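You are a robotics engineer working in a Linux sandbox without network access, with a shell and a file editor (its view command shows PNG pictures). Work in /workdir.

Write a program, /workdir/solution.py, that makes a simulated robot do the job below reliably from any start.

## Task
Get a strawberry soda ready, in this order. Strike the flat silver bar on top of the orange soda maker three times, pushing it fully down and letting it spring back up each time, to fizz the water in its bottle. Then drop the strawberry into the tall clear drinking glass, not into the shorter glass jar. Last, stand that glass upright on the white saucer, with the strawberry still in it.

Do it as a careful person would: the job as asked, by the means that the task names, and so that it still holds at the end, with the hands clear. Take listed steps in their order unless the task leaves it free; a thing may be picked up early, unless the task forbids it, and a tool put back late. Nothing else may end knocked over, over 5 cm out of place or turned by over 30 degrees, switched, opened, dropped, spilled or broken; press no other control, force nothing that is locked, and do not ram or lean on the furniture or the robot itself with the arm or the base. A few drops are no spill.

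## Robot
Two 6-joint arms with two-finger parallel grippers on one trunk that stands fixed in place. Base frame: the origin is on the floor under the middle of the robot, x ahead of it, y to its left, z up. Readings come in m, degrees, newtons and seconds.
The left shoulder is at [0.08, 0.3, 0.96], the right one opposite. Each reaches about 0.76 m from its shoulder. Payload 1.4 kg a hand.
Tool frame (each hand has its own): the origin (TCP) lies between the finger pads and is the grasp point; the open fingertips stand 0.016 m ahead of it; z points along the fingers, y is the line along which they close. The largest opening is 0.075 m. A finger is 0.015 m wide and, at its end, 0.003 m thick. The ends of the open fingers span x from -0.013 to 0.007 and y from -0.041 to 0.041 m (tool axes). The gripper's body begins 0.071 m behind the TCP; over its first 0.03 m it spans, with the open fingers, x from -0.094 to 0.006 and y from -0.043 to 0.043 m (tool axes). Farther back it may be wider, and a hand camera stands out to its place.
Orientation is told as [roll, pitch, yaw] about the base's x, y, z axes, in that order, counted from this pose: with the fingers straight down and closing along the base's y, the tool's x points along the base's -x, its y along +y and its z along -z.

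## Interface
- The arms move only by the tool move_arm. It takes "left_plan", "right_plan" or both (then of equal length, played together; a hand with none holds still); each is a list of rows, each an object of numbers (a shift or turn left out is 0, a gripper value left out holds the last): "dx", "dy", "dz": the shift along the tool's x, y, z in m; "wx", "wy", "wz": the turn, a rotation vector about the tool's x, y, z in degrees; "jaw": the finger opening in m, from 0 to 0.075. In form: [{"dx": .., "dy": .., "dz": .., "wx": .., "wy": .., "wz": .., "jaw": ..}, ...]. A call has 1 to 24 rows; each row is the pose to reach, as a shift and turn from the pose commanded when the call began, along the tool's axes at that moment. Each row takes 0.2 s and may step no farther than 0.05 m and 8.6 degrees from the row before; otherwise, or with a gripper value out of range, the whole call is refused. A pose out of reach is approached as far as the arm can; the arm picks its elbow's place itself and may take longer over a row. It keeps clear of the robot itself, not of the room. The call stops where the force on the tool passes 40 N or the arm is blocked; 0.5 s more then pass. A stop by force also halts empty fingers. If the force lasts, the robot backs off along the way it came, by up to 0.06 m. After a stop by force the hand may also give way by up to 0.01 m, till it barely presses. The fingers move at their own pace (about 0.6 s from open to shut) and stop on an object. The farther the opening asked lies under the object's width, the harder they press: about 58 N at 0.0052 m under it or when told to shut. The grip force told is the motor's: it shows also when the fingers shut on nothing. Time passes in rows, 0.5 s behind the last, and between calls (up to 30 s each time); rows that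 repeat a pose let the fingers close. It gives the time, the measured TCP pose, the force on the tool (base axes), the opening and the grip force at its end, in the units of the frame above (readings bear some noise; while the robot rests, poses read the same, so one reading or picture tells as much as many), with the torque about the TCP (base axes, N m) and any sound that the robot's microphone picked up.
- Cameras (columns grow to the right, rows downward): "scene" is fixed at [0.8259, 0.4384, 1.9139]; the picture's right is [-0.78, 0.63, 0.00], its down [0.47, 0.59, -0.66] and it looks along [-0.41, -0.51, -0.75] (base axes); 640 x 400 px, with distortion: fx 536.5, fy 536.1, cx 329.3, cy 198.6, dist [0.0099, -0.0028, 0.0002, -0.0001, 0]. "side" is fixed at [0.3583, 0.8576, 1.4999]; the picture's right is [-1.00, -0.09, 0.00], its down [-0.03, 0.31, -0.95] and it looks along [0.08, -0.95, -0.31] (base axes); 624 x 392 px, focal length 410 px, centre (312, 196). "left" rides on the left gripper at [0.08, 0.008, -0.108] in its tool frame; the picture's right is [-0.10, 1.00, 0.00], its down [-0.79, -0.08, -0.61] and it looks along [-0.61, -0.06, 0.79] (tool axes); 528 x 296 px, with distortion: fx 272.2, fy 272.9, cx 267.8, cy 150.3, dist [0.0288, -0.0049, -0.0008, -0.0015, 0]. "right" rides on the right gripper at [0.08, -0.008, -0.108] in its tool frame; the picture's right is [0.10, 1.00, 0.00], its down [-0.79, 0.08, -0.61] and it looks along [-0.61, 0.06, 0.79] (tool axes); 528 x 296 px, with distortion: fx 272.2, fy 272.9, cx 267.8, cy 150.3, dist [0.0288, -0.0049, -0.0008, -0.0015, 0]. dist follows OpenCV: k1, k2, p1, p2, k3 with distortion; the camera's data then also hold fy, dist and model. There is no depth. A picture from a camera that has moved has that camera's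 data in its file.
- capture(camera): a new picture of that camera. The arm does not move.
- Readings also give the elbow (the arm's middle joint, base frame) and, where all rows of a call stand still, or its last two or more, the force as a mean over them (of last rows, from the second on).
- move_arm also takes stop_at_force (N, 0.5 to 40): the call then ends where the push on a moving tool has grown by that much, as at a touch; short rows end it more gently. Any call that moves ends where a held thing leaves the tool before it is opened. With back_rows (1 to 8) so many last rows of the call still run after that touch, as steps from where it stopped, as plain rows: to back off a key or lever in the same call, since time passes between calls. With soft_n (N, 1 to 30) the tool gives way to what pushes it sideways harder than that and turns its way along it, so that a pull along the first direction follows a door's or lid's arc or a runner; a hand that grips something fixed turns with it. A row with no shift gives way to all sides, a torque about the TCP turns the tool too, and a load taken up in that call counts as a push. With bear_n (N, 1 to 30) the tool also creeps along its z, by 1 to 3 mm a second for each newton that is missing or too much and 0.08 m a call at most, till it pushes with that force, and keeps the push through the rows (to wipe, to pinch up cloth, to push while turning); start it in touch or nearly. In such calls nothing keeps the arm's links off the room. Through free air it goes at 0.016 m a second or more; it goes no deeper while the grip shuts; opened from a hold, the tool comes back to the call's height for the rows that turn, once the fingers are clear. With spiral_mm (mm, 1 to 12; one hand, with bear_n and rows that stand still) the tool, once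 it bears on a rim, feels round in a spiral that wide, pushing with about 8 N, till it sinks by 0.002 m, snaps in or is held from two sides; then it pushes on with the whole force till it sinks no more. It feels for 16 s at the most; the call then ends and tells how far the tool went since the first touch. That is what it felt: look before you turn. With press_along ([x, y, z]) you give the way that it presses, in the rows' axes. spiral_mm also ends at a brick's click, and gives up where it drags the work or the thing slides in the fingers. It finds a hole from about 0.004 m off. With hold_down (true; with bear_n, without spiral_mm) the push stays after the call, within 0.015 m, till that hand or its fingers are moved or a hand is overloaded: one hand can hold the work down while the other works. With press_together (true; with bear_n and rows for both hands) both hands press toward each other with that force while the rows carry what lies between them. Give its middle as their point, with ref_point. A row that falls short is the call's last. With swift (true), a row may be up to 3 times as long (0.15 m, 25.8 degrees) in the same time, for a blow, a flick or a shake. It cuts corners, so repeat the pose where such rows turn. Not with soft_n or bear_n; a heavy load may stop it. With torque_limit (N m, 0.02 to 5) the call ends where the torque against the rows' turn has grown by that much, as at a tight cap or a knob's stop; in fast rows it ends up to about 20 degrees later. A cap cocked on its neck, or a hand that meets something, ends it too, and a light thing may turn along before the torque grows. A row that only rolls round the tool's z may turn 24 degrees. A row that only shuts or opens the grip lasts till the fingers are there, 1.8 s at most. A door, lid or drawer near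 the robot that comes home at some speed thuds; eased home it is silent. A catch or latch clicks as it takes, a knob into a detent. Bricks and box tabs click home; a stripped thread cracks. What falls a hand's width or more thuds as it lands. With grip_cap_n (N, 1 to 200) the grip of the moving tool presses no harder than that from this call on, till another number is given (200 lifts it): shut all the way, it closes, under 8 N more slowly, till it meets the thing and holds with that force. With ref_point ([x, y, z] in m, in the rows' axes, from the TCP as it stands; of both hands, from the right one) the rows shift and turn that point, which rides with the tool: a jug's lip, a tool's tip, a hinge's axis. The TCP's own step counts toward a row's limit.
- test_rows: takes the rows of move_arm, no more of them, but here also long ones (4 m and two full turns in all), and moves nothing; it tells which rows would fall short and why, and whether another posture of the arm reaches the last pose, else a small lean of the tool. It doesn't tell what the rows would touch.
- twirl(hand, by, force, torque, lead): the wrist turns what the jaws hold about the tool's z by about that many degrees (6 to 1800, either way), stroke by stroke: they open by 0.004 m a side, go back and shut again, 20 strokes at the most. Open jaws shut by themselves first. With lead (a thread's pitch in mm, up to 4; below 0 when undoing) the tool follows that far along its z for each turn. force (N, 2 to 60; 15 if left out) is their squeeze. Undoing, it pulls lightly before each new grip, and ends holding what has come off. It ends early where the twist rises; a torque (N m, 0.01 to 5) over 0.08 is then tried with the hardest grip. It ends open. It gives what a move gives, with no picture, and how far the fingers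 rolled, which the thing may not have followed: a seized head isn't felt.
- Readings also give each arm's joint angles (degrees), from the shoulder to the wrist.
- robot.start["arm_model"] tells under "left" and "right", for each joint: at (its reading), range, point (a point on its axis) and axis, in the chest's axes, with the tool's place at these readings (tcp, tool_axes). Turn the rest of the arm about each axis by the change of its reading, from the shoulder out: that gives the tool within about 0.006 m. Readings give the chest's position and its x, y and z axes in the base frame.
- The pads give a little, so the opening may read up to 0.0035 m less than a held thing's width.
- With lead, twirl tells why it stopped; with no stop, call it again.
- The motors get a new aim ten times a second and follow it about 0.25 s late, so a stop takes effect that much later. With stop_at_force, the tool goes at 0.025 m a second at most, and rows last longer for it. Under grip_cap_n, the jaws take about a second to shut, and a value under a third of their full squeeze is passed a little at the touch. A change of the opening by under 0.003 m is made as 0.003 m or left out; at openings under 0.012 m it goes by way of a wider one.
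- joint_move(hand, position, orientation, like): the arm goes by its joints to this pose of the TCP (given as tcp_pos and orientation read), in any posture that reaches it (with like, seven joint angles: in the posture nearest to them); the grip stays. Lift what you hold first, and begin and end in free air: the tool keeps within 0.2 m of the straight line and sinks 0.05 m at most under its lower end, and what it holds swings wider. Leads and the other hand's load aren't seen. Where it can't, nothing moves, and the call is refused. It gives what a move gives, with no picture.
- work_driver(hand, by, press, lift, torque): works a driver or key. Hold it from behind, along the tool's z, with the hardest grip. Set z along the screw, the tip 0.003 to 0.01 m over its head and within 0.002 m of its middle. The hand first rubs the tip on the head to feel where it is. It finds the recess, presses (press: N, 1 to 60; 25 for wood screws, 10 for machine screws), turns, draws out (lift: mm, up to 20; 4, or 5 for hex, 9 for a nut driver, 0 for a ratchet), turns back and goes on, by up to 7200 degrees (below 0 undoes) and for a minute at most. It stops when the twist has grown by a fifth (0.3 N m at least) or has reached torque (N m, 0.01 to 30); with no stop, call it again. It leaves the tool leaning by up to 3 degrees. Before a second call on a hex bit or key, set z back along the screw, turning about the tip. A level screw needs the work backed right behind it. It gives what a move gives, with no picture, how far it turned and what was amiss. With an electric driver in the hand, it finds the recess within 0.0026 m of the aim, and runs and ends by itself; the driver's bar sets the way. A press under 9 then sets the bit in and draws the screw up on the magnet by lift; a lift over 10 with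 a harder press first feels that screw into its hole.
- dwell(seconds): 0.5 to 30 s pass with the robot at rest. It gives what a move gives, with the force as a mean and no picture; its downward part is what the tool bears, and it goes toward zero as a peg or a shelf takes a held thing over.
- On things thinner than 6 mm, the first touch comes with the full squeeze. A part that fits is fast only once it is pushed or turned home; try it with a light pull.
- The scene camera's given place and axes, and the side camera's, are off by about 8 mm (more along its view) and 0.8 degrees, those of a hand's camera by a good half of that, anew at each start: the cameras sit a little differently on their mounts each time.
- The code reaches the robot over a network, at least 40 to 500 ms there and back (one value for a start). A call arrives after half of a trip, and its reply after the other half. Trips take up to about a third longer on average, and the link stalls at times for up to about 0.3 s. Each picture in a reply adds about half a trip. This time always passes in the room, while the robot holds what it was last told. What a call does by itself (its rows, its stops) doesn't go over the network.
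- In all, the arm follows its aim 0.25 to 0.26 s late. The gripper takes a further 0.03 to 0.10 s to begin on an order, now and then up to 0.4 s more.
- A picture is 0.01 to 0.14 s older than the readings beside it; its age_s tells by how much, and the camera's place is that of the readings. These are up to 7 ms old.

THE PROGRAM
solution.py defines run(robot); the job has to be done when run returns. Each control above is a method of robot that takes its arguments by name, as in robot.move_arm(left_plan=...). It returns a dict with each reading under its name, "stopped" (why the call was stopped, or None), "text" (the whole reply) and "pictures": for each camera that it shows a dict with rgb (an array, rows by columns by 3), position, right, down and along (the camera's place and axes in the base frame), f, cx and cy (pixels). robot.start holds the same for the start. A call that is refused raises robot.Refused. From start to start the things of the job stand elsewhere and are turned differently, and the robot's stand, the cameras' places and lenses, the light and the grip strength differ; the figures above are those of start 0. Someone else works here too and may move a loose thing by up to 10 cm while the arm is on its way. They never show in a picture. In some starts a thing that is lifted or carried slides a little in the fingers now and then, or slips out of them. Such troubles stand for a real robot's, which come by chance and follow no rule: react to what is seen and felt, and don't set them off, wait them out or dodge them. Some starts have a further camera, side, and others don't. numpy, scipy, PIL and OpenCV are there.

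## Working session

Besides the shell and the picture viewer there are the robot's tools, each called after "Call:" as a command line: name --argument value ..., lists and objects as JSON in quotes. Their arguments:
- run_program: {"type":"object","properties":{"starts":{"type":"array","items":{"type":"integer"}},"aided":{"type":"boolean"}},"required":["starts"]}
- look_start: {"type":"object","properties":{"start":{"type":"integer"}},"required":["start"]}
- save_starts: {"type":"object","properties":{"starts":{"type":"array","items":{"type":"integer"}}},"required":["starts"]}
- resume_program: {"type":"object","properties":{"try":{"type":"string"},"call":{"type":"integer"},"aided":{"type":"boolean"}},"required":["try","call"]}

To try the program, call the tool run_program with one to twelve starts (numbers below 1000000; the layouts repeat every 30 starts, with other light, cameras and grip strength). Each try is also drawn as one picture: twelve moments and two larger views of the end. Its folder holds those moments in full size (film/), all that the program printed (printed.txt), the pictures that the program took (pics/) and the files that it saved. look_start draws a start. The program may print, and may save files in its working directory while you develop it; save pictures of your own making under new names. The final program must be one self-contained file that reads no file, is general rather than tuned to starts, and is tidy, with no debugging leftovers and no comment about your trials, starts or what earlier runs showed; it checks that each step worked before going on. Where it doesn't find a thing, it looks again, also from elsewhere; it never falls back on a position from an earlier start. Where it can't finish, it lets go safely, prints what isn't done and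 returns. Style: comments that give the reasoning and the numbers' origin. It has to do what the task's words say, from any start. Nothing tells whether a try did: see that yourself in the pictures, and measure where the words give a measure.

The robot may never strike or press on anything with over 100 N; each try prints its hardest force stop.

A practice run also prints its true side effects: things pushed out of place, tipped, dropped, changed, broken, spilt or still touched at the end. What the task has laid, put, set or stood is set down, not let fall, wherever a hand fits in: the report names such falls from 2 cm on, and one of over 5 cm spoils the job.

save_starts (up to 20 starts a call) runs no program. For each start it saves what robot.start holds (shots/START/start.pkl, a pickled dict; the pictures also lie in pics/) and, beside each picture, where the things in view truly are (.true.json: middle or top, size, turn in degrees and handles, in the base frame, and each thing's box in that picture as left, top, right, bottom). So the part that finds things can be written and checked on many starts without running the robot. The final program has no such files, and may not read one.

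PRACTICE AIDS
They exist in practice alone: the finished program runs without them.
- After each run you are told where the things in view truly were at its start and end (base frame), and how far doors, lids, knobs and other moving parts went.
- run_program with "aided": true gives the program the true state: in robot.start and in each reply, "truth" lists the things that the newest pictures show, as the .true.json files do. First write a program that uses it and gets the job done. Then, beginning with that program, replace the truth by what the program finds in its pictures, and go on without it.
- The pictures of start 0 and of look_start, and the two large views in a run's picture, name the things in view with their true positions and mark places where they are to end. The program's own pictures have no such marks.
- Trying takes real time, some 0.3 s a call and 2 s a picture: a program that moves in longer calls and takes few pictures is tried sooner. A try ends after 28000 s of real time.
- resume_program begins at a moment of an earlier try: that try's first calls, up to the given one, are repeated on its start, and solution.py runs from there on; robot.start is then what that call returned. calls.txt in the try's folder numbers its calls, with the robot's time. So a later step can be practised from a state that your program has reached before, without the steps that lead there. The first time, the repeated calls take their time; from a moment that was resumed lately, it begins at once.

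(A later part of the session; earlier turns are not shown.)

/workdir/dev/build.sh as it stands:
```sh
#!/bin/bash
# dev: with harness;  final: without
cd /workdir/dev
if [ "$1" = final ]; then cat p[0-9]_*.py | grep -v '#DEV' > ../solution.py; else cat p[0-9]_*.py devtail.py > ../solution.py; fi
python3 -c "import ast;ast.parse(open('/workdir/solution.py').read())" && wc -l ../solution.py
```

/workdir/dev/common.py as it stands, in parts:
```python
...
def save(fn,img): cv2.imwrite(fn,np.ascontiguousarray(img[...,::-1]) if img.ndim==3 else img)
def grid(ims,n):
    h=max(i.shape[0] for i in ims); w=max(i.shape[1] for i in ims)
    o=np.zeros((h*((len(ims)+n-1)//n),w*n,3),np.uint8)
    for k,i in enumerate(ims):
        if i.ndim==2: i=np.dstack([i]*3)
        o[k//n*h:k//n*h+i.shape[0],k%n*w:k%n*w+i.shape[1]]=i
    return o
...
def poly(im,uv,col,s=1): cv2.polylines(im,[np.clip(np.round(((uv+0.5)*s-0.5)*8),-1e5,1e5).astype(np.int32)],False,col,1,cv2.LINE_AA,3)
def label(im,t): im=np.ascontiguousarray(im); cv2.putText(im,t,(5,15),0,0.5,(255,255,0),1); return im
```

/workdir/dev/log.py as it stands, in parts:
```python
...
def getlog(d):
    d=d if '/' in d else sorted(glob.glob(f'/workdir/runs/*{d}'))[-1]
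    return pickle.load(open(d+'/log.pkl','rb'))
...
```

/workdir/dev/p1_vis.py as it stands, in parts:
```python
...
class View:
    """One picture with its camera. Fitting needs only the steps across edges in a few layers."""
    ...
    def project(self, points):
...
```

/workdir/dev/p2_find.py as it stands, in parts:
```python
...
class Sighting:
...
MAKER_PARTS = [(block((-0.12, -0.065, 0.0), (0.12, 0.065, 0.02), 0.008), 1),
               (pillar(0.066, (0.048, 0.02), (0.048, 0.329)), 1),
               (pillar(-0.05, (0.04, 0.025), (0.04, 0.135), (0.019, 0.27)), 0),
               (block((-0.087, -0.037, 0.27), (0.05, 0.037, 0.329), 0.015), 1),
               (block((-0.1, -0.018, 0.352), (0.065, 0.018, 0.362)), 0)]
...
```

```bash
cd /workdir; cat dev/p4_job.py
```

```text
# ---------------------------------------------------------------------------------------------
# The job
# ---------------------------------------------------------------------------------------------

class Unfinished(Exception):
    """The job can't be taken further."""


MAKER, BERRY, GLASS, SAUCER = "soda maker", "strawberry", "glass", "saucer"
FINDERS = {MAKER: find_makers, BERRY: find_berries, GLASS: find_glasses, SAUCER: find_saucers}
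ENOUGH = {MAKER: 0.55, BERRY: 0.55, GLASS: 0.4, SAUCER: 0.45}  # the least scores of a close look
COUNTER_MIDDLE = np.array([0.5, 0.0, COUNTER])
NUDGED = 0.14  # how far from its last place a thing is sought: someone's 0.1 m, and our own error

BERRY_JAW = 0.055
BERRY_PAD = np.array([-0.001, 0.0, 0.008])  # the spot of the pads that takes the berry; tool frame
BERRY_WAIST = 0.013                         # its height then, which leaves the tips 0.004 off the counter
GLASS_WAIST = 0.062  # over the glass's centre of weight, and the gripper's body clears the rim by 0.012
CARRY_LIFT = SAUCER_HEIGHT + 0.014


class Job:
    def __init__(self, robot):
        self.robot = robot
        self.arms = [Arm(robot, side) for side in BASES]
        self.working = None  # the arm that is out; the other is parked
        self.places = {}     # where each thing was last seen
        self.leads = {}      # other places where it may be, likeliest first
        self.left_to_do = ["strike the bar three times", "drop the strawberry into the glass",
                           "stand the glass on the saucer"]

    # Getting about

    def rise(self, arm):
        if arm.place[2] < TRAVEL_HEIGHT - 0.02:
            arm.line(*(arm.over(arm.place, arm.axes) or arm.drawn_in(arm.heading_to(arm.place))))

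    def park(self, arm):
        self.rise(arm)
        arm.swing(*arm.drawn_in(arm.heading_to(arm.place)))
        arm.swing(*arm.drawn_in(35 * arm.outward), jaw=WIDE_OPEN)
        self.working = None

    def travel(self, arm, place, axes, jaw=WIDE_OPEN):
        """Take an empty hand to a pose at travelling height or above."""
        if self.working not in (None, arm):
            self.park(self.working)
        self.working = arm
        self.rise(arm)
        here, there = arm.heading_to(arm.place), arm.heading_to(place)
        if abs(here - there) > 20 or abs(arm.place[2] - place[2]) > 0.1:
            arm.swing(*arm.drawn_in(here))
            arm.swing(*arm.drawn_in(there))
        if arm.swing(place, axes, jaw=jaw)["stopped"]:
            raise Unfinished(f"something is in the way of the {arm.side} arm")

    def nearest(self, place):
        return min(self.arms, key=lambda arm: apart(arm.base, place))

    def clearance(self, arm, poses, gap, but):
        """The least room between the hand at these poses and the things, bar one, or its own arm."""
        maker = self.places[MAKER]
        # Upright cylinders, as (place, radius, height over the counter).
        around = [(maker + [-0.05, 0, 0], 0.095, 0.02), (maker + [-0.05, 0, 0], 0.055, 0.365),
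                  (maker + [0.06, 0, 0], 0.06, 0.365), (arm.base, 0.05, 0.35)]
        sizes = {GLASS: (GLASS_RADIUS, GLASS_HEIGHT), SAUCER: (SAUCER_RADIUS, SAUCER_HEIGHT)}
        around += [(self.places[name], *size) for name, size in sizes.items()
                   if name != but and apart(self.places[name], self.places[but]) > size[0] - 0.01]
        points = np.vstack([place + hand_points(gap) @ axes.T for place, axes in poses])
        return min(np.maximum(apart(points, place) - radius, points[:, 2] - COUNTER - height).min()
                   for place, radius, height in around)

    # Looking

    def fixed_views(self):
        return [View(self.robot.capture(camera=camera)["pictures"][camera])
                for camera in ("scene", "side") if camera in self.robot.start["pictures"]]

    def survey(self):
        """Sweep the counter with each hand's camera, and list where the things may be."""
        views = []
        for arm in self.arms:
            snapshots = []
            for heading in (10, -20, -45):
                self.travel(arm, *arm.drawn_in(heading * arm.outward))
                snapshots.append(arm.snapshot())
            views += self.fixed_views()  # each pose of the arms hides another part from them
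            self.park(arm)
            if not arm.mount_error.any():
                arm.calibrate(snapshots + [self.first_snapshots[arm.side]])
            views += [arm.view(*snapshot) for snapshot in snapshots]
        for name, find in FINDERS.items():
            seen = [sighting for view in views for sighting in find(view, COUNTER_MIDDLE, 0.6)[:1 if name == MAKER else 3]]
            self.leads[name] = self.agree(seen, ENOUGH[name])

    @staticmethod
    def agree(sightings, enough):
        """Places that the sightings point to, those with the most support first."""
        places = np.array([sighting.place for sighting in sightings]).reshape(-1, 3)
        weights = np.array([max(sighting.score - enough, 0) ** 2 for sighting in sightings])
        close = apart(places[:, None], places[None]) < 0.06
        leads = []
        while weights.any() and len(leads) < 4:
            members = close[np.argmax(close @ weights)]
            leads.append(flat(np.average(places, 0, weights * members)) + COUNTER * UP)
            weights[members] = 0
        return leads

    def vantage(self, arm, name, place):
        """A pose whose camera has the thing whole in view, between and just under the fingertips."""
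        heading = arm.heading_to(place)
        if name == MAKER:
            return arm.steepest(place + BAR_END - 0.24 * toward(heading) - 0.04 * UP, heading, 50)
        middle, off_fingers = (GLASS_HEIGHT / 2, 28) if name == GLASS else (0.015, 23)
        for tilt in range(15, 56, 5):
            axes = attitude(heading, tilt)
            camera = axes @ CAMERA_AT
            back = (TRAVEL_HEIGHT + camera[2] - COUNTER - middle) * np.tan(np.radians(tilt + off_fingers))
            pose = flat(place - camera) - back * toward(heading) + TRAVEL_HEIGHT * UP, axes
            if arm.reaches(*pose):
                return pose
        return arm.drawn_in(heading)

    def spot(self, view, name, near=None, reach=NUDGED):
        """The thing in this picture near where it was, or None. Its place is kept."""
        found = FINDERS[name](view, self.places[name] if near is None else near, reach)
        note(name, [(s.place.round(3).tolist(), round(s.score, 2), round(s.share, 2)) for s in found], view=view, found=found)  #DEV
        if not found or found[0].score < ENOUGH[name] * max(found[0].share, 0.7):
            return None
        self.places[name] = found[0].place
        return found[0]

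    def inspect(self, name, arm=None):
        """Go and see the thing from close by: where it was, else by the leads, else after a new survey."""
        for fresh in (False, True):
            if fresh:
                self.survey()
            guesses = [self.places[name]] if name in self.places and not fresh else []
            for guess in guesses + self.leads[name]:
                for _ in range(3):
                    looker = arm or self.nearest(guess)
                    self.travel(looker, *(self.vantage(looker, name, guess) or looker.drawn_in(looker.heading_to(guess))))
                    view = looker.look()
                    seen = self.spot(view, name, guess)
                    if not seen:
                        break
                    if seen.share > 0.85 and apart(seen.place, guess) < 0.05:
                        return seen, view
                    guess = seen.place
        raise Unfinished(f"the {name} is nowhere to be seen")

    def get_ready(self):
        self.first_snapshots = {arm.side: (self.robot.start["pictures"][arm.side], arm.place, arm.axes, arm.gap)
                                for arm in self.arms}
        for arm in self.arms:
            # The hands may hang in front of the counter's edge, so first straight up.
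            arm.line(flat(arm.place) - [0.005, 0, 0] + max(arm.place[2], 1.01) * UP, attitude(0, 5))
            self.park(arm)
        self.survey()
        for name in FINDERS:
            if self.leads[name]:
                self.places[name] = self.leads[name].pop(0)
            else:
                self.inspect(name)
        note('places', self.places, self.leads)  #DEV

    # Fizzing

    def fizz(self):
        strikes = 0
        for _ in range(4):
            maker, _ = self.inspect(MAKER)
            arm = self.working
            heading = arm.heading_to(maker.point(BAR_END))
            forward = toward(heading)
            # A second look from just before the bar, where the hand's wrong tilt hardly matters.
            before = arm.steepest(maker.point(BAR_END) - 0.1 * forward - 0.015 * UP, heading, 65)
            if before is None:
                raise Unfinished("the bar is out of reach")
            arm.swing(*before, jaw=0.05)
            maker = self.spot(arm.look(), MAKER, reach=0.05)
            if maker:
                strikes += self.strike(arm, maker.point(BAR_END), heading, 3 - strikes)
            if strikes == 3:
                return
        raise Unfinished(f"only {strikes} of the strikes went home")

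    def strike(self, arm, bar, heading, wanted):
        """Strike with the flat underside of the fingers. Gives the number of full strikes."""
        # The fingers point a little up, so that they meet the bar at its very end, and are nearly
        # shut, so that it can't pass between them.
        raised = arm.steepest(bar + 0.012 * toward(heading) + 0.04 * UP, heading, 100)
        if raised is None:
            raise Unfinished("the bar is out of reach")
        backed_off = raised[0] - 0.09 * toward(heading), attitude(heading, 90)
        arm.swing(*backed_off, jaw=0.02)
        arm.line(*raised)
        arm.settle(raised[0], within=0.004)
        raised, strikes = arm.aim, 0
        while strikes < wanted:
            # The soft arm presses with about 1 N for each cm that it is held back. The bar stops
            # 0.02 down and needs 5 N there; an aim 0.075 beyond that leaves no doubt.
            down = raised[0] - 0.13 * UP, attitude(heading, 92)
            reply = arm.follow([down] * 2, swift=True)
            held_back, sunk = arm.place[2] - down[0][2], bar[2] - arm.place[2]
            note('strike', held_back, sunk, 'click' in reply['text'])  #DEV
            if sunk > 0.04:  # the fingers went past the bar: out from under it before going up
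                arm.line(arm.place - 0.09 * toward(heading), backed_off[1])
                break
            arm.line(*raised, pace=0.04)
            if "click" not in reply["text"] or held_back < 0.055:
                break
            strikes += 1
            if arm.place[2] < bar[2] + 0.015:  # not yet clear of the bar, which has to spring back
                arm.settle(bar + 0.012 * toward(heading) + 0.04 * UP, within=0.004)
        arm.line(*backed_off)
        return strikes

    # The strawberry

    def plan_berry_grip(self, arms):
        """The best (arm, gripping pose, pose just before it) that keeps the hand off the other things."""
        berry, best, least = self.places[BERRY], None, np.inf
        for arm, swerve, tilt in itertools.product(arms, range(-105, 106, 15), range(0, 51, 5)):
            axes = attitude(arm.heading_to(berry) + swerve, tilt)
            grip = berry + BERRY_WAIST * UP - axes @ BERRY_PAD, axes
            before = grip[0] - 0.04 * axes[:, 2], axes
            cost = abs(swerve) / 90 + abs(tilt - 20) / 45 + 3 * max(apart(arm.base, self.places[GLASS]) - 0.55, 0)
            if cost > least or not (arm.reaches(*grip) and arm.reaches(*before) and arm.over(*before)
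                                    and self.drop_pose(arm, self.places[GLASS], 0.0, 0.02)):
                continue
            way = [grip, *straight(grip, before, 0.02), *straight(before, arm.over(*before), 0.03)]
            room = self.clearance(arm, way, BERRY_JAW, but=BERRY)
            cost += 100 * max(0.025 - room, 0)
            if room > 0.002 and cost < least:
                best, least = (arm, grip, before), cost
        return best

    def drop_pose(self, arm, glass, short, above):
        """The pose that holds the berry `short` of the glass's axis and `above` its rim, or None."""
        heading = arm.heading_to(glass)
        pose = arm.steepest(glass - short * toward(heading) + (GLASS_HEIGHT + 0.06) * UP, heading, 15)
        if pose is None or heading_and_tilt(pose[1])[1] > 75:
            return None
        return glass - short * toward(heading) + (GLASS_HEIGHT + above) * UP - pose[1] @ BERRY_PAD, pose[1]

    def pick_berry(self):
        """Gives the arm that holds the berry, lifted, or None."""
        plan = self.plan_berry_grip(self.arms)
        _, view = self.inspect(BERRY, plan and plan[0])
        if apart(self.places[GLASS], self.places[BERRY]) < 0.13:
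            self.spot(view, GLASS, reach=0.05)  # in one picture, the room between the two is surest
        plan = self.plan_berry_grip([self.working]) or self.plan_berry_grip(self.arms)
        if plan is None:
            raise Unfinished("no hand can get at the strawberry")
        arm, grip, before = plan
        note('berry plan', arm.side, heading_and_tilt(grip[1]), arm.heading_to(grip[0]))  #DEV
        planned = self.places[BERRY]
        self.travel(arm, *arm.over(*before), jaw=BERRY_JAW)
        arm.line(before[0] + 0.01 * UP, before[1])
        for back in (0.04, 0.02):
            berry = self.spot(arm.look(), BERRY)
            if not berry or np.linalg.norm(berry.place - planned) > 0.03:
                arm.line(*before)
                return None
            target = grip[0] + berry.place - planned
            arm.settle(target - (back - 0.02) * grip[1][:, 2])
        # 4 N holds its few grams well and stays under the 7 N that would dent it.
        arm.set_jaw(0.0, grip_cap_n=4)
        note('berry gap', arm.gap)  #DEV
        if 0.018 < arm.gap < 0.036:
            stopped = arm.line(*before, pace=0.015)["stopped"] or arm.line(*arm.over(*before), pace=0.025)["stopped"]
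            if not stopped and arm.gap > 0.015:
                return arm
        arm.set_jaw(BERRY_JAW)
        arm.line(*before)
        return None

    def release_berry(self, arm):
        """Bring the berry over the glass and let go, if the glass is seen right under it."""
        for _ in range(4):
            expected = self.places[GLASS]
            pose = self.drop_pose(arm, expected, 0.04, 0.045)
            if pose is None or arm.swing(*pose, pace=0.025)["stopped"] or arm.gap < 0.015:
                return
            glass = self.spot(arm.look(), GLASS)
            if glass and apart(glass.place, expected) < 0.03:
                arm.settle(self.drop_pose(arm, glass.place, 0.0, 0.02)[0], within=0.003)
                if arm.gap > 0.015 and self.spot(arm.look(), GLASS, reach=0.02):
                    arm.set_jaw(arm.gap + 0.012)
                    return
                self.rise(arm)

    def berry_in_glass(self):
        glass, view = self.inspect(GLASS, self.working)
        for berry in find_berries(view, glass.place, 0.1):
            # Where the line of sight meets the level at which a berry lies in the glass. Inside,
            # that is within 0.014 of the axis; outside, 0.036 or more from it.
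            ray, up = berry.place + BERRY_RADIUS * UP - view.eye, glass.axes[:, 2]
            middle = glass.place + (GLASS_FLOOR + BERRY_RADIUS) * up
            off = np.linalg.norm(view.eye + ray * ((middle - view.eye) @ up) / (ray @ up) - middle)
            note('in glass?', off, berry.score)  #DEV
            if off < 0.026 and berry.score > 0.3:
                return True
        return False

    def drop_berry(self):
        for _ in range(8):
            if self.berry_in_glass():
                return
            arm = self.pick_berry()
            if arm:
                self.release_berry(arm)
        raise Unfinished("the strawberry won't go into the glass")

    # The glass

    def glass_poses(self, arm, foot, but):
        """The best (gripping pose, pose before it) for a glass that stands or is to stand here."""
        best, least = None, np.inf
        for swerve, tilt in itertools.product(range(-60, 61, 10), (50, 55, 60, 65)):
            heading = arm.heading_to(foot) + swerve
            grip = foot + GLASS_WAIST * UP, attitude(heading, tilt)
            before = grip[0] - 0.065 * toward(heading), grip[1]
            cost = abs(swerve) / 60 + abs(tilt - 55) / 10
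            # Sagging under the glass, the hand is aimed up to 0.025 higher than it carries.
            if cost > least or not (arm.reaches(grip[0] + (CARRY_LIFT + 0.025) * UP, grip[1])
                                    and arm.reaches(*before) and arm.over(*before)):
                continue
            room = self.clearance(arm, [grip, before], WIDE_OPEN, but)
            cost += 100 * max(0.02 - room, 0)
            if room > 0.002 and cost < least:
                best, least = (grip, before), cost
        return best

    def grip_glass(self, arm):
        """Slide the open fingers round the glass, with 0.003 to spare a side, and shut them."""
        planned = self.places[GLASS]
        grip, before = self.glass_poses(arm, planned, GLASS)
        forward = unit(grip[0] - before[0])
        self.travel(arm, *arm.over(*before))
        arm.line(before[0] + 0.005 * UP, before[1])
        for back in (0.055, 0.04, 0.0):
            glass = self.spot(arm.look(), GLASS, reach=NUDGED if back > 0.05 else 0.03)
            if not glass or np.linalg.norm(glass.place - planned) > 0.035:
                arm.line(*before)
                return False
            arm.settle(glass.point(GLASS_WAIST * UP) - (back + 0.002) * forward, within=0.0015 if back else 0.004)
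        arm.set_jaw(0.0, grip_cap_n=25)
        note('glass gap', arm.gap)  #DEV
        if arm.gap > 0.06:
            return True
        self.let_go_of_glass(arm)
        return False

    def let_go_of_glass(self, arm):
        arm.set_jaw(WIDE_OPEN)
        arm.shift(arm.place - 0.07 * toward(heading_and_tilt(arm.axes)[0]), pace=0.012)

    def carry_glass(self, arm, onto_saucer, goal):
        level, (heading, tilt) = arm.place[2], heading_and_tilt(arm.axes)
        held = attitude(heading, 0).T @ arm.axes  # as it was when the glass stood upright
        slack = arm.aim[0] - arm.place
        arm.settle(arm.place + CARRY_LIFT * UP, arm.axes, within=0.004)
        for _ in range(4):
            poses = self.glass_poses(arm, goal, SAUCER if onto_saucer else GLASS)
            heading = heading_and_tilt(poses[0][1])[0]
            axes = attitude(heading, 0) @ held
            over = flat(goal) + (level + CARRY_LIFT) * UP
            if not onto_saucer:
                break
            arm.shift(over - 0.04 * toward(heading), axes, pace=0.012)
            saucer = self.spot(arm.look(), SAUCER)
            if saucer:
                moved, goal = apart(saucer.place, goal), saucer.place
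                if moved < 0.03:
                    break
        arm.settle(flat(goal) + (level + CARRY_LIFT) * UP, axes, within=0.003)
        self.spot(arm.look(), SAUCER, reach=0.03)
        self.set_down(arm, goal, axes, level)

    def set_down(self, arm, goal, axes, level):
        """Lower till the hand no longer follows its aim, keeping it over the goal and the glass upright."""
        arm.settle(flat(goal) + (level + 0.018) * UP, axes, within=0.003)
        heights = [arm.place[2]]
        for _ in range(12):
            arm.shift(flat(goal) + (arm.place[2] - 0.006) * UP, axes)
            heights.append(arm.place[2])
            note('lower', arm.place[2] - level, arm.aim[0] - arm.place)  #DEV
            if len(heights) > 3 and heights[-3] - heights[-1] < 0.004:
                break
        self.places[GLASS] = flat(arm.place) + COUNTER * UP
        self.let_go_of_glass(arm)

    def glass_on_saucer(self):
        glass, view = self.inspect(GLASS, self.working)
        if apart(glass.place, self.places[SAUCER]) > 0.1:
            return False
        saucer = self.spot(view, SAUCER)
        note('on saucer?', saucer and apart(saucer.place, glass.place))  #DEV
        return bool(saucer) and apart(saucer.place, glass.place) < 0.016

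    def place_glass(self):
        for _ in range(6):
            if self.glass_on_saucer():
                return
            arms = sorted(self.arms, key=lambda arm: max(apart(arm.base, self.places[name]) for name in (GLASS, SAUCER)))
            arm = arms[0]
            self.inspect(SAUCER, arm)
            self.inspect(GLASS, arm)
            if self.grip_glass(arm):
                self.carry_glass(arm, True, self.places[SAUCER])
        raise Unfinished("the glass won't stand on the saucer")

    def do(self):
        self.get_ready()
        for step in (self.fizz, self.drop_berry, self.place_glass):
            step()
            self.left_to_do.pop(0)
        self.park(self.working)


def run(robot):
    job = Job(robot)
    try:
        job.do()
    except Unfinished as trouble:
        print(f"Not done: {'; '.join(job.left_to_do)} ({trouble}).")
```

View /workdir/runs/008_start4/film.png

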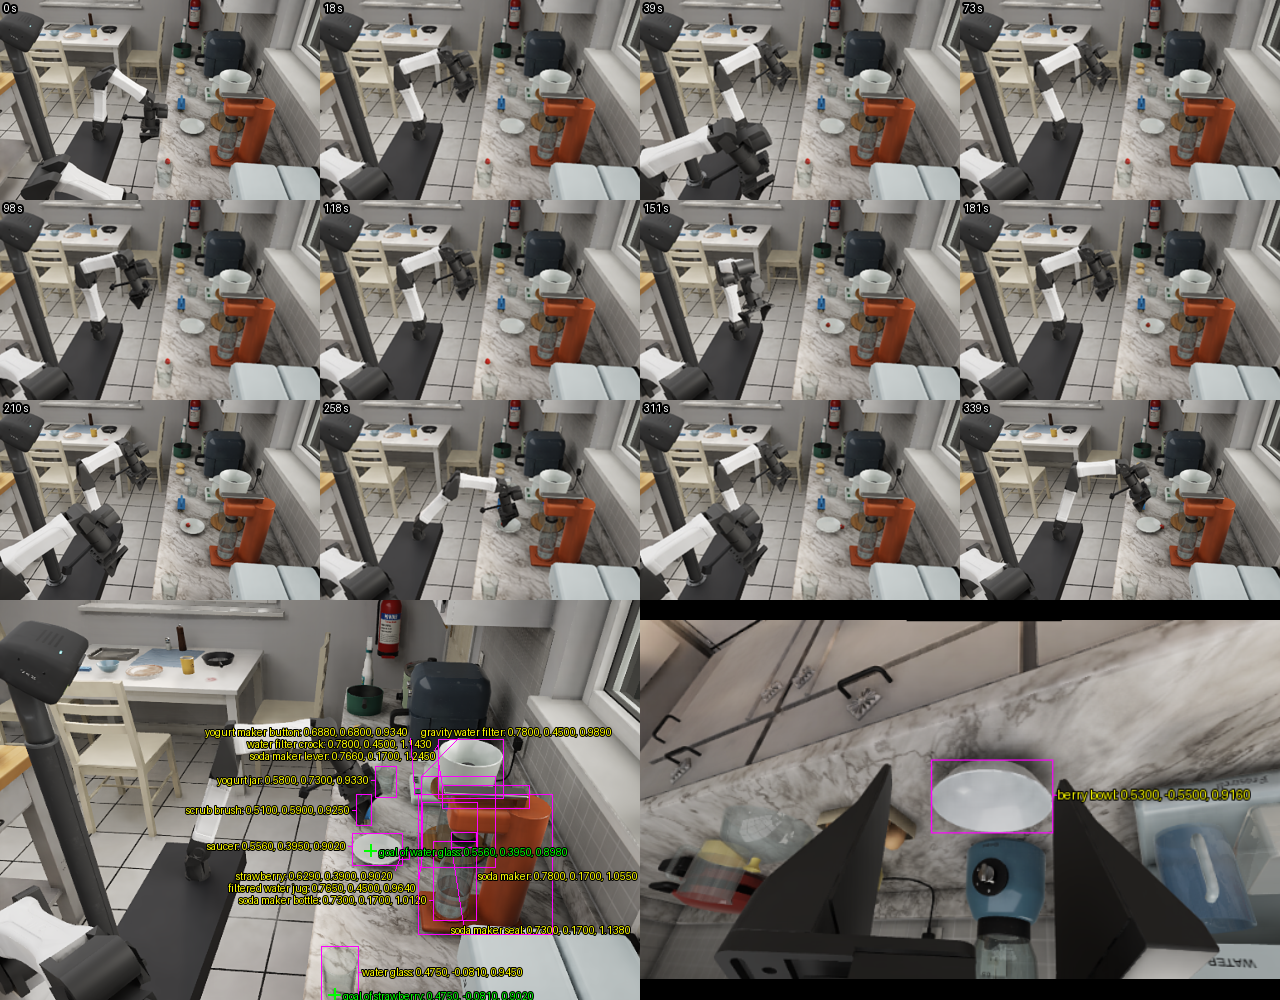

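```bash
cd /workdir; cat dev/p1_vis.py dev/p2_find.py
```

```text
# ---------------------------------------------------------------------------------------------
# Pictures
# ---------------------------------------------------------------------------------------------

class View:
    """One picture with its camera. Fitting needs only the steps across edges in a few layers."""

    def __init__(self, picture, doubt=0.015):
        self.doubt = doubt  # rad by which the camera's given axes may be off
        self.eye = np.array(picture["position"], float)
        self.axes = np.array([picture["right"], picture["down"], picture["along"]], float)
        self.focal = np.array([picture["f"], picture.get("fy", picture["f"])], float)
        self.centre = np.array([picture["cx"], picture["cy"]], float)
        self.rgb = picture['rgb']; self.picture = picture  #DEV
        self.dist = np.array(picture.get("dist", np.zeros(5)), float)
        # Logarithms make steps independent of the lighting; the 8 tames the grain in shadows.
        red, green, blue = np.moveaxis(np.log(picture["rgb"].astype(np.float32) + 8), 2, 0)
        # The kitchen is mostly grey, so the median of a colour is the camera's cast.
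        warm, yellow = (layer - np.median(layer) for layer in (red - green, green - blue))
        # (warm, yellow) is (1.2, 0.1) on the berry, (0.7, 0.5) on the soda maker and (0.4, 0.6)
        # on wood. In "tint" the marble's brown veins cancel; glass and china add 0.02 a wall.
        self.layers = {"light": (red + green + blue) / 3,
                       "tint": green - 0.65 * red - 0.35 * blue,
                       "red": warm - 1.5 * np.maximum(yellow, 0),
                       "orange": np.clip(np.minimum(warm - 0.7 * yellow, yellow - 0.1) / 0.2, 0, 1)}
        self.open = np.ones(red.shape, bool)  # False where the fingers hide the room
        self.blurred = {}

    def project(self, points):
        seen = (points - self.eye) @ self.axes.T
        depth = np.maximum(seen[..., 2], 0.005)
        x, y = np.clip(seen[..., 0] / depth, -2, 2), np.clip(seen[..., 1] / depth, -2, 2)
        k1, k2, p1, p2, k3 = self.dist
        r2 = x * x + y * y
        radial = 1 + r2 * (k1 + r2 * (k2 + r2 * k3))
        return np.stack([x * radial + 2 * p1 * x * y + p2 * (r2 + 2 * x * x),
                         y * radial + 2 * p2 * x * y + p1 * (r2 + 2 * y * y)], -1) * self.focal + self.centre

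    def rays(self, pixels):
        ideal = (np.asarray(pixels, float) - self.centre) / self.focal
        ideal = cv2.undistortPoints(ideal.reshape(-1, 1, 2), np.eye(3), self.dist)[:, 0]
        return unit(np.c_[ideal, np.ones(len(ideal))] @ self.axes)

    def pixels_per_metre(self, points):
        return self.focal[0] / np.maximum((points - self.eye) @ self.axes[2], 0.03)

    def hide(self, points):
        """Leave out what a convex body with these corners covers, and 3 px around it."""
        covered = np.zeros(self.open.shape, np.uint8)
        cv2.fillConvexPoly(covered, cv2.convexHull(np.round(self.project(points)).astype(np.int32)), 1)
        self.open &= cv2.dilate(covered, np.ones((7, 7), np.uint8)) == 0
        self.blurred = {}

    def sample(self, layer, blur, pixels):
        """Blurred values at rows of pixels; NaN where hidden or outside the picture."""
        if (layer, blur) not in self.blurred:
            weight = self.open.astype(np.float32)
            image = (cv2.GaussianBlur(self.layers[layer] * weight, (0, 0), blur)
                     / (cv2.GaussianBlur(weight, (0, 0), blur) + 1e-6))
            self.blurred[layer, blur] = np.where(self.open, image, np.nan).astype(np.float32)
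        return cv2.remap(self.blurred[layer, blur], pixels.astype(np.float32), None,
                         cv2.INTER_LINEAR, borderValue=np.nan)

    def edge(self, points, inward):
        """Pixels and inward normals of curves (a row each), given the way inward in the room."""
        pixels = self.project(points)
        normals = unit(np.gradient(pixels, axis=1))[..., ::-1] * [1, -1]
        normals *= np.sign((normals * (self.project(points + 1e-3 * inward) - pixels)).sum(-1, keepdims=True))
        return pixels, normals

    def step(self, layer, edge, width):
        """Inside minus outside, taken `width` px to either side of an edge."""
        pixels, normals = edge
        return (self.sample(layer, 0.6 * width, pixels + width * normals)
                - self.sample(layer, 0.6 * width, pixels - width * normals))


def refine(score, start, spread, widths):
    """Climb score(tries, width) by the cross-entropy method, from blurred to sharp."""
    noise = np.random.default_rng(0)
    mean, cover = np.array(start, float), np.diag(np.square(spread))
    for width in np.repeat(widths, 4):
        tries = mean + noise.standard_normal((200, len(mean))) @ np.linalg.cholesky(cover).T
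        best = tries[np.argsort(-score(tries, width))[:25]]
        cover = 0.3 * cover + 0.7 * (best - mean).T @ (best - mean) / len(best)
        mean = best.mean(0)
    return mean


# ---------------------------------------------------------------------------------------------
# Finding things. A pose is (x, y, z of the foot, lean toward x, lean toward y[, turn]).
# ---------------------------------------------------------------------------------------------

@dataclass
class Sighting:
    place: np.ndarray   # the point under the thing's middle, on what it stands on
    axes: np.ndarray    # columns: the thing's own x, y and up
    score: float        # how well the picture bears it out: 0 not at all, about 0.8 at best
    share: float = 1.0  # the part of its outline that is in view

    def point(self, own):
        return self.place + self.axes @ own


def axes_of(poses):
    up = unit(np.c_[poses[:, 3:5], np.ones(len(poses))])
    turn = poses[:, 5] if poses.shape[1] > 5 else np.zeros(len(poses))
    side = unit(np.cross(up, np.c_[np.cos(turn), np.sin(turn), np.zeros(len(poses))]))
    return np.stack([np.cross(side, up), side, up], -1)


def height_error(view, poses, lift):
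    """A camera that is turned wrong sees the counter lean, but still at its own true height."""
    return ((view.eye - poses[:, :3]) * axes_of(poses)[:, :, 2]).sum(1) - (view.eye[2] - COUNTER - lift)


def oddness(view, poses, lift=0.0):
    """Squared standard scores of poses, for things upright at `lift` over the counter."""
    return (height_error(view, poses, lift) / 0.012) ** 2 + (poses[:, 3:5] ** 2).sum(1) / view.doubt ** 2


def scatter(view, near, reach, count, lift=0.0):
    """Likely poses of something upright, strewn over a disc of the counter."""
    noise = np.random.default_rng(0)
    angle, distance = noise.uniform(0, 2 * np.pi, count), reach * np.sqrt(noise.uniform(0, 1, count))
    poses = np.c_[near[0] + distance * np.cos(angle), near[1] + distance * np.sin(angle), np.zeros(count),
                  noise.normal(0, 0.6 * view.doubt, (count, 2))]
    poses[:, 2] = height_error(view, poses, lift) + noise.normal(0, 0.006, count)
    return poses


class Lathe:
    """Points of a round thing, by radius, angle from the side facing the camera, and height."""

    def __init__(self, view, poses):
        self.foot, self.up = poses[:, None, :3], axes_of(poses)[:, None, :, 2]
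        to_eye = view.eye - self.foot
        self.eye_height = (to_eye * self.up).sum(-1, keepdims=True)
        to_eye = to_eye - self.eye_height * self.up
        self.eye_distance = np.linalg.norm(to_eye, axis=-1, keepdims=True)
        self.near = unit(to_eye)
        self.side = np.cross(self.up, self.near)

    def at(self, radius, angle, height):
        return self.foot + radius * (np.cos(angle) * self.near + np.sin(angle) * self.side) + height * self.up


def like(step, expected):
    """About 1 for a step of the expected size; 0 for none, and for one far too big to be it."""
    ratio = step / expected
    return ratio / (1 + (ratio / 2) ** 4)


def glass_evidence(view, poses, width, height=GLASS_HEIGHT):
    """What shows is the glass's hollow: 0.033 in radius at the rim, 0.027 at its floor."""
    def radius(level):
        return 0.027 + 0.006 * (level - GLASS_FLOOR) / (height - GLASS_FLOOR)

    glass = Lathe(view, poses)
    graze = np.arccos(np.clip(radius(glass.eye_height) / glass.eye_distance, -0.99, 0.99))
    levels = spread_over(GLASS_FLOOR, height, 12)
    steps = []
    for hand in (1, -1):
        edge = view.edge(glass.at(radius(levels), hand * graze, levels), -hand * glass.side)
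        steps.append(like(view.step("tint", edge, width), 0.03))
    near = spread_over(-0.85, 0.85, 12) * graze
    far = np.pi + spread_over(-0.85, 0.85, 12) * (np.pi - graze)
    # Across the floor's edge and either half of the rim, one more wall lies toward the other end.
    for angles, level, other in ((near, GLASS_FLOOR, height), (near, height, GLASS_FLOOR),
                                 (far, height, GLASS_FLOOR)):
        arc = glass.at(radius(level), angles, level)
        edge = view.edge(arc, glass.at(radius(other), angles, other) - arc)
        steps.append(like(view.step("tint", edge, width), 0.02))
    return np.hstack(steps)


def jar_evidence(view, poses, width):
    return glass_evidence(view, poses, width, JAR_HEIGHT)


def saucer_evidence(view, poses, width):
    """The rim is a little greener than the counter, and brighter (all that is left in glare)."""
    saucer = Lathe(view, poses)
    rim = saucer.at(SAUCER_RADIUS, spread_over(-np.pi, np.pi, 48), SAUCER_HEIGHT)
    edge = view.edge(rim, saucer.at(0, 0, SAUCER_HEIGHT) - rim)
    return (like(view.step("tint", edge, width), 0.02) + np.tanh(view.step("light", edge, width) / 0.15)) / 2


def search(view, evidence, near, reach, lift=0.0, keep=3):
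    """The best few fits of a round thing within `reach` of `near`, best first."""
    def score(poses, width):
        return np.nan_to_num(evidence(view, poses, width)).mean(1) - 0.008 * oddness(view, poses, lift)

    def widths(place):
        # From 8 mm, which draws in a rough guess, to 2 mm; but never finer than colours are sharp.
        sizes = np.array([0.008, 0.005, 0.003, 0.002]) * view.pixels_per_metre(place)
        return np.round(np.maximum(sizes, [3, 2.5, 2, 1.5]), 1)

    poses = scatter(view, near, reach, int(np.clip(4e5 * reach ** 2, 3000, 40000)), lift)
    poses = poses[in_working_area(poses[:, :3])][:30000]  # cv2.remap takes under 32768 rows
    if len(poses) == 0:
        return []
    rough = score(poses, widths(near)[0])
    found = []
    for _ in range(keep):
        start = poses[np.argmax(rough)]
        rough[apart(poses[:, :3], start[:3]) < 0.02] = -np.inf
        steps = widths(start[:3])
        pose = refine(score, start, [0.008] * 3 + [0.6 * view.doubt] * 2, steps)[None]
        found.append(Sighting(pose[0, :3], axes_of(pose)[0], score(pose, steps[2])[0],
                              np.isfinite(evidence(view, pose, steps[3])).mean()))
    return sorted(found, key=lambda sighting: -sighting.score)


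def find_saucers(view, near, reach):
    return search(view, saucer_evidence, near, reach)


def find_glasses(view, near, reach):
    """The jar is the same glass but shorter: whatever it explains better is passed over."""
    return [glass for glass in search(view, glass_evidence, near, reach)
            if all(jar.score < glass.score for jar in search(view, jar_evidence, glass.place, 0.04, keep=1))]


# The berry's side, as (radius, height over its centre) when it stands on its leaves.
BERRY_PROFILE = np.array([(0.007, -0.0145), (0.0135, -0.0075), (0.011, 0.0045), (0.0025, 0.0155)])


def berry_extent(cosines):
    """How far the berry reaches from its centre in directions at these cosines to its axis."""
    cosines = np.clip(cosines, -1, 1)[..., None]
    return (BERRY_PROFILE[:, 0] * np.sqrt(1 - cosines ** 2) + BERRY_PROFILE[:, 1] * cosines).max(-1)


def fit_berry(view, outline):
    """Place the berry so that it touches all planes that touch the outline, however it lies."""
    rays = view.rays(outline)
    middle = unit(rays.mean(0))
    across = unit(np.cross(middle, view.axes[0]))
    angles = spread_over(0, 2 * np.pi, 24)
    ways = np.cos(angles) * across + np.sin(angles) * np.cross(middle, across)
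    slopes = (rays @ ways.T) / (rays @ middle)[:, None]
    # Where the outline runs along a finger or the picture's edge, it isn't the berry's own.
    free = cv2.erode(view.open.astype(np.uint8), np.ones((5, 5), np.uint8), borderValue=0)
    columns, rows = outline[slopes.argmax(0)].T
    own = free[rows, columns] > 0
    if own.sum() < 10:
        return None
    normals = unit(ways - slopes.max(0)[:, None] * middle)[own]
    distance = BERRY_RADIUS / np.mean(slopes.max(0))
    # The outline is good to about a pixel as a whole. The counter's height is the second gauge of
    # distance, good to 8 mm and to what the camera's doubtful tilt makes of the way there.
    edge_doubt = (distance / view.focal[0] + 0.0002) * np.sqrt(len(normals)) / 2
    counter_doubt = 0.008 + view.doubt * distance * np.linalg.norm(flat(middle))
    lies = np.vstack([UP, unit(np.random.default_rng(0).standard_normal((150, 3)))])
    depths = berry_extent(-lies[:, 2])
    system = np.vstack([normals / edge_doubt, UP / counter_doubt])
    wanted = np.vstack([-berry_extent(normals @ lies.T) / edge_doubt,
                        (COUNTER + depths - view.eye[2]) / counter_doubt])
    centres = np.linalg.lstsq(system, wanted, rcond=None)[0]
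    misfits = ((system @ centres - wanted) ** 2).sum(0)
    misfits[1:] += 0.15  # it stands unless the outline says otherwise
    best = np.argmin(misfits)
    return Sighting(view.eye + centres[:, best] - depths[best] * UP, np.eye(3),
                    0.8 * np.exp(-misfits[best] / 20), own.mean())


def find_berries(view, near, reach):
    red = cv2.GaussianBlur(view.layers["red"], (0, 0), 0.7)
    found = []
    outlines, _ = cv2.findContours(((red > 0.25) & view.open).astype(np.uint8),
                                   cv2.RETR_EXTERNAL, cv2.CHAIN_APPROX_NONE)
    for outline in outlines:
        left, top, width, height = cv2.boundingRect(outline)
        if cv2.contourArea(outline) >= 12 and red[top:top + height, left:left + width].max() > 0.55:
            found.append(fit_berry(view, outline[:, 0]))
    return sorted((berry for berry in found if berry and apart(berry.place, near) < reach),
                  key=lambda berry: -berry.score)


def block(low, high, rounding=0.0):
    """Points that span a box with rounded edges."""
    low, high = np.array(low), np.array(high)
    corner = (high - low) / 2 - rounding + rounding * unit(np.array(list(itertools.product((0, 1), repeat=3)))[1:])
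    return np.vstack([(low + high) / 2 + corner * signs for signs in itertools.product((-1, 1), repeat=3)])


def pillar(x, *rings):
    """Points that span an upright round part, from its rings' (radius, height)."""
    angles = spread_over(0, 2 * np.pi, 20)
    return np.vstack([np.c_[x + radius * np.cos(angles), radius * np.sin(angles), np.full(20, height)]
                      for radius, height in rings])


# The soda maker (x runs from its middle to its back), fitted to its outline in pictures. Each part
# has 1 if it is orange, and hides those before it: plate, column, bottle, head, bar.
MAKER_PARTS = [(block((-0.12, -0.065, 0.0), (0.12, 0.065, 0.02), 0.008), 1),
               (pillar(0.066, (0.048, 0.02), (0.048, 0.329)), 1),
               (pillar(-0.05, (0.04, 0.025), (0.04, 0.135), (0.019, 0.27)), 0),
               (block((-0.087, -0.037, 0.27), (0.05, 0.037, 0.329), 0.015), 1),
               (block((-0.1, -0.018, 0.352), (0.065, 0.018, 0.362)), 0)]
BAR_END = np.array([-0.09, 0.0, 0.362])  # on top of the bar, 0.01 from its free end


def find_makers(view, near, reach):
    """Draw the soda maker over the picture, and move it till it covers the orange."""
    orange = cv2.dilate(view.layers["orange"], np.ones((3, 3), np.uint8))  # its edges shine white
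    gain = ((np.round(2 * orange) - 1) * view.open).astype(np.float32)
    size = np.count_nonzero(gain > 0)
    if size < 300:
        return []

    def tally(poses):
        """For each pose: the pixels in view that it covers, and of these the orange less the rest."""
        axes = axes_of(poses).transpose(0, 2, 1)
        corners = [np.round(16 * view.project(poses[:, None, :3] + points @ axes)).astype(np.int32)
                   for points, _ in MAKER_PARTS]
        for k in range(len(poses)):
            drawn = np.zeros(gain.shape, np.uint8)
            for pixels, (_, colour) in zip(corners, MAKER_PARTS):
                cv2.fillConvexPoly(drawn, cv2.convexHull(pixels[k]), colour, cv2.LINE_8, 4)
            drawn &= view.open
            area = cv2.countNonZero(drawn)
            yield area, cv2.mean(gain, drawn)[0] * area

    def score(poses, _=None):
        # Its bottle faces the robot, give or take 0.3 rad.
        covered = np.array([value for _, value in tally(poses)]) / size
        return covered - 0.003 * (oddness(view, poses) + (poses[:, 5] / 0.3) ** 2)

    poses = np.pad(scatter(view, near, reach, 1500), ((0, 0), (0, 1)))
    spread = [0.02, 0.02, 0.012, 0.5 * view.doubt, 0.5 * view.doubt, 0.15]
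    pose = refine(score, poses[np.argmax(score(poses))], spread, [None] * 4)[None]
    area, value = next(tally(pose))
    return [Sighting(pose[0, :3], axes_of(pose)[0], 0.8 * value / max(area, 1000))]
```

```bash
cd /workdir; cat dev/devtail.py dev/log.py dev/mods.py dev/common.py build.sh; ls runs/008_start4 runs/008_start4/pics | head -80; cat runs/008_start4/printed.txt
```

```text
# ---- development harness ----
import pickle, traceback, time
_LOG = []; _T = {}
def _fmt(x):
    if isinstance(x, (float, np.floating)): return f'{x:.4f}'
    if isinstance(x, np.ndarray): return str(x.round(4).tolist())
    if isinstance(x, dict): return '{' + ', '.join(f'{k}: {_fmt(v)}' for k, v in x.items()) + '}'
    if isinstance(x, (list, tuple)): return '[' + ', '.join(map(_fmt, x)) + ']'
    return str(x)
_NAMES = {'glass': 'water glass', 'saucer': 'saucer', 'strawberry': 'strawberry', 'soda maker': 'soda maker lever'}
def note(*a, view=None, found=None):
    extra = ''
    if view is not None:
        _LOG.append(('spot', a[0], dict(eye=view.eye, picture=view.picture, open=np.packbits(view.open), doubt=view.doubt), [vars(f) for f in found], dict(_T)))
        if _NAMES[a[0]] in _T: extra = ' true ' + str(_T[_NAMES[a[0]]]['centre'])
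    _LOG.append(('note', ' '.join(map(_fmt, a)) + extra))
class _Robot:
    def __init__(s, r): s.r = r; s.start = r.start; s.Refused = r.Refused; s.n = 0; _LOG.append(('call', 'start', {}, r.start)); s.truth(r.start)
    def truth(s, reply): _T.update({t['name']: t for t in reply.get('truth', [])})
    def __getattr__(s, name):
        def call(**kw):
            reply = getattr(s.r, name)(**kw); s.n += 1; s.truth(reply); _LOG.append(('call', name, kw, reply))
            return reply
        return call
_run = run
def run(robot):
    t0 = time.process_time()
    try: _run(_Robot(robot))
    except Exception: print(traceback.format_exc())
    finally:
        print('cpu', round(time.process_time() - t0)); pickle.dump(_LOG, open('log.pkl', 'wb'))
import pickle,sys,numpy as np,glob
def getlog(d):
    d=d if '/' in d else sorted(glob.glob(f'/workdir/runs/*{d}'))[-1]
    return pickle.load(open(d+'/log.pkl','rb'))
if __name__=='__main__':
    L=getlog(sys.argv[1]); full=len(sys.argv)>2; n=-1; lo,hi=(map(int,sys.argv[2:4]) if len(sys.argv)>3 else (0,9999))
    for e in L:
        if e[0]=='call':
            n+=1; r=e[3]
            if e[1]=='move_arm' and lo<=n<=hi:
                side='left' if 'left_plan' in e[2] else 'right'
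                ex=[l for l in r['text'].split('\n') if not l.startswith(('left_','right_','chest','time_s')) and 'joints allow' not in l and l.strip()]
                if full or ex or r['stopped']: print(f'  #{n} t{r["time_s"]}',side[0],len(e[2][side+'_plan']),r[side+'_tcp_pos'],r[side+'_orientation'],'gap',r[side+'_finger_gap'],r[side+'_grasp_force'],r['stopped'] or '',[x[:150] for x in ex] or '')
        elif e[0]=='note' and lo<=n<=hi: print(f'#{n}',e[1][:230])
import warnings; warnings.simplefilter('ignore')
import glob
for f in sorted(glob.glob('/workdir/dev/p[0-9]_*.py')): exec(compile(open(f).read(),f,'exec'))
import pickle, json, numpy as np, os, glob
def load(n):
    s=pickle.load(open(f'/workdir/shots/{n}/start.pkl','rb'))
    t={}
    for f in glob.glob(f'/workdir/shots/{n}/pics/*.true.json'):
        for th in json.load(open(f))['things']:
            t.setdefault(th['name'],th)
    ts={th['name']:th for th in json.load(open(f'/workdir/shots/{n}/pics/000_scene.true.json'))['things']}
    t.update(ts)
    return s,t
import cv2
def proj(p, P):
    P=np.atleast_2d(np.asarray(P,float))-p['position']
    x=P@p['right']; y=P@p['down']; z=P@p['along']
    x=x/z;y=y/z
    d=p.get('dist'); 
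    if d is not None:
        r2=x*x+y*y; k=1+d[0]*r2+d[1]*r2*r2+d[4]*r2**3
        x,y=x*k+2*d[2]*x*y+d[3]*(r2+2*x*x), y*k+d[2]*(r2+2*y*y)+2*d[3]*x*y
    return np.stack([p['cx']+p['f']*x,p['cy']+p.get('fy',p['f'])*y],-1)
def crop(img,c,h,s):
    M=np.array([[s,0,(h-c[0])*s],[0,s,(h-c[1])*s]],float)
    return cv2.warpAffine(img,M,(int(2*h*s),int(2*h*s)),flags=cv2.INTER_CUBIC)
def save(fn,img): cv2.imwrite(fn,np.ascontiguousarray(img[...,::-1]) if img.ndim==3 else img)
def grid(ims,n):
    h=max(i.shape[0] for i in ims); w=max(i.shape[1] for i in ims)
    o=np.zeros((h*((len(ims)+n-1)//n),w*n,3),np.uint8)
    for k,i in enumerate(ims):
        if i.ndim==2: i=np.dstack([i]*3)
        o[k//n*h:k//n*h+i.shape[0],k%n*w:k%n*w+i.shape[1]]=i
    return o
def pics(run,tags=None,cams=None):
    L=pickle.load(open(f'/workdir/runs/{run}/log.pkl','rb')); T={}; last=None
    for tag,side,r in L:
        T.update({t['name']:t for t in r.get('truth',[])})
        if 'left_tcp_pos' in r: last=r
        for c,p in r['pictures'].items():
            if (tags is None or tag in tags) and (cams is None or c in cams): yield tag,c,p,dict(T),last
def ring(c,r,z,n=40):
    a=np.linspace(0,2*np.pi,n); return np.stack([c[0]+r*np.cos(a),c[1]+r*np.sin(a),np.full(n,z)],1)
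def poly(im,uv,col,s=1): cv2.polylines(im,[np.clip(np.round(((uv+0.5)*s-0.5)*8),-1e5,1e5).astype(np.int32)],False,col,1,cv2.LINE_AA,3)
def label(im,t): im=np.ascontiguousarray(im); cv2.putText(im,t,(5,15),0,0.5,(255,255,0),1); return im
runs/008_start4:
calls.txt
film
film.png
log.pkl
pics
printed.txt
solution.py

runs/008_start4/pics:
000_left.json
000_left.png
000_right.json
000_right.png
000_scene.json
000_scene.png
000_side.json
000_side.png
014_left.json
014_left.png
019_left.json
019_left.png
024_left.json
024_left.png
025_scene.json
025_scene.png
026_side.json
026_side.png
033_right.json
033_right.png
038_right.json
038_right.png
043_right.json
043_right.png
044_scene.json
044_scene.png
045_side.json
045_side.png
052_left.json
052_left.png
055_left.json
055_left.png
071_left.json
071_left.png
074_left.json
074_left.png
079_left.json
079_left.png
081_left.json
081_left.png
086_left.json
086_left.png
090_left.json
090_left.png
093_left.json
093_left.png
102_left.json
102_left.png
104_left.json
104_left.png
109_left.json
109_left.png
111_left.json
111_left.png
113_left.json
113_left.png
118_left.json
118_left.png
120_left.json
120_left.png
125_left.json
125_left.png
127_left.json
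127_left.png
132_left.json
132_left.png
136_left.json
136_left.png
141_left.json
141_left.png
Not done: drop the strawberry into the glass; stand the glass on the saucer (no hand can get at the strawberry).
cpu 67cat: build.sh: No such file or directory
```

```bash
cd /workdir/dev; cat build.sh; cat > show.py <<'E'
import sys
from mods import *
from common import *
from log import getlog
def mkview(d):
    v=View(d['picture'],d['doubt']); v.eye=d['eye']; v.open=np.unpackbits(d['open'])[:v.open.size].reshape(v.open.shape).astype(bool); return v
def spots(run):
    n=-1
    for e in getlog(run):
        if e[0]=='call': n+=1
        elif e[0]=='spot': yield (n,)+tuple(e[1:])
def draw(v,name,found,s=1,T=None):
    im=cv2.resize(v.rgb,None,fx=s,fy=s,interpolation=cv2.INTER_CUBIC) if s!=1 else v.rgb.copy()
    for k,f in enumerate(found[:1]):
        f=Sighting(**f) if isinstance(f,dict) else f
        def rg(r,h): a=np.linspace(0,2*np.pi,40); return v.project(f.place+np.c_[r*np.cos(a),r*np.sin(a),np.full(40,h)]@f.axes.T)
        c=(0,255,0)
        if name=='glass': poly(im,rg(.033,.11),c,s); poly(im,rg(.027,.008),c,s)
        elif name=='saucer': poly(im,rg(.07,.023),c,s)
        elif name=='strawberry': poly(im,rg(.0135,.008),c,s)
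        else:
            for pts,_ in MAKER_PARTS:
                h=cv2.convexHull(v.project(f.place+pts@f.axes.T).astype(np.float32))[:,0]; poly(im,np.vstack([h,h[:1]]),c,s)
    return im
if __name__=='__main__':
    run=sys.argv[1]; want=list(map(int,sys.argv[2:]))
    ims=[]
    for n,name,d,found,T in spots(run):
        if want and n not in want: continue
        v=mkview(d); ims.append(label(draw(v,name,found),f'{n} {name} '+(f"{found[0]['score']:.2f} {found[0]['share']:.2f}" if found else '-')))
    save('/workdir/dev/o.png',grid(ims,3 if len(ims)>4 else 2))
E
export OMP_NUM_THREADS=1 OPENBLAS_NUM_THREADS=1; python3 show.py 008_start4 44 46 59 61 65 67 71 74 77 84 90 152
```

```text
#!/bin/bash
# dev: with harness;  final: without
cd /workdir/dev
if [ "$1" = final ]; then cat p[0-9]_*.py | grep -v '#DEV' > ../solution.py; else cat p[0-9]_*.py devtail.py > ../solution.py; fi
python3 -c "import ast;ast.parse(open('/workdir/solution.py').read())" && wc -l ../solution.py
```

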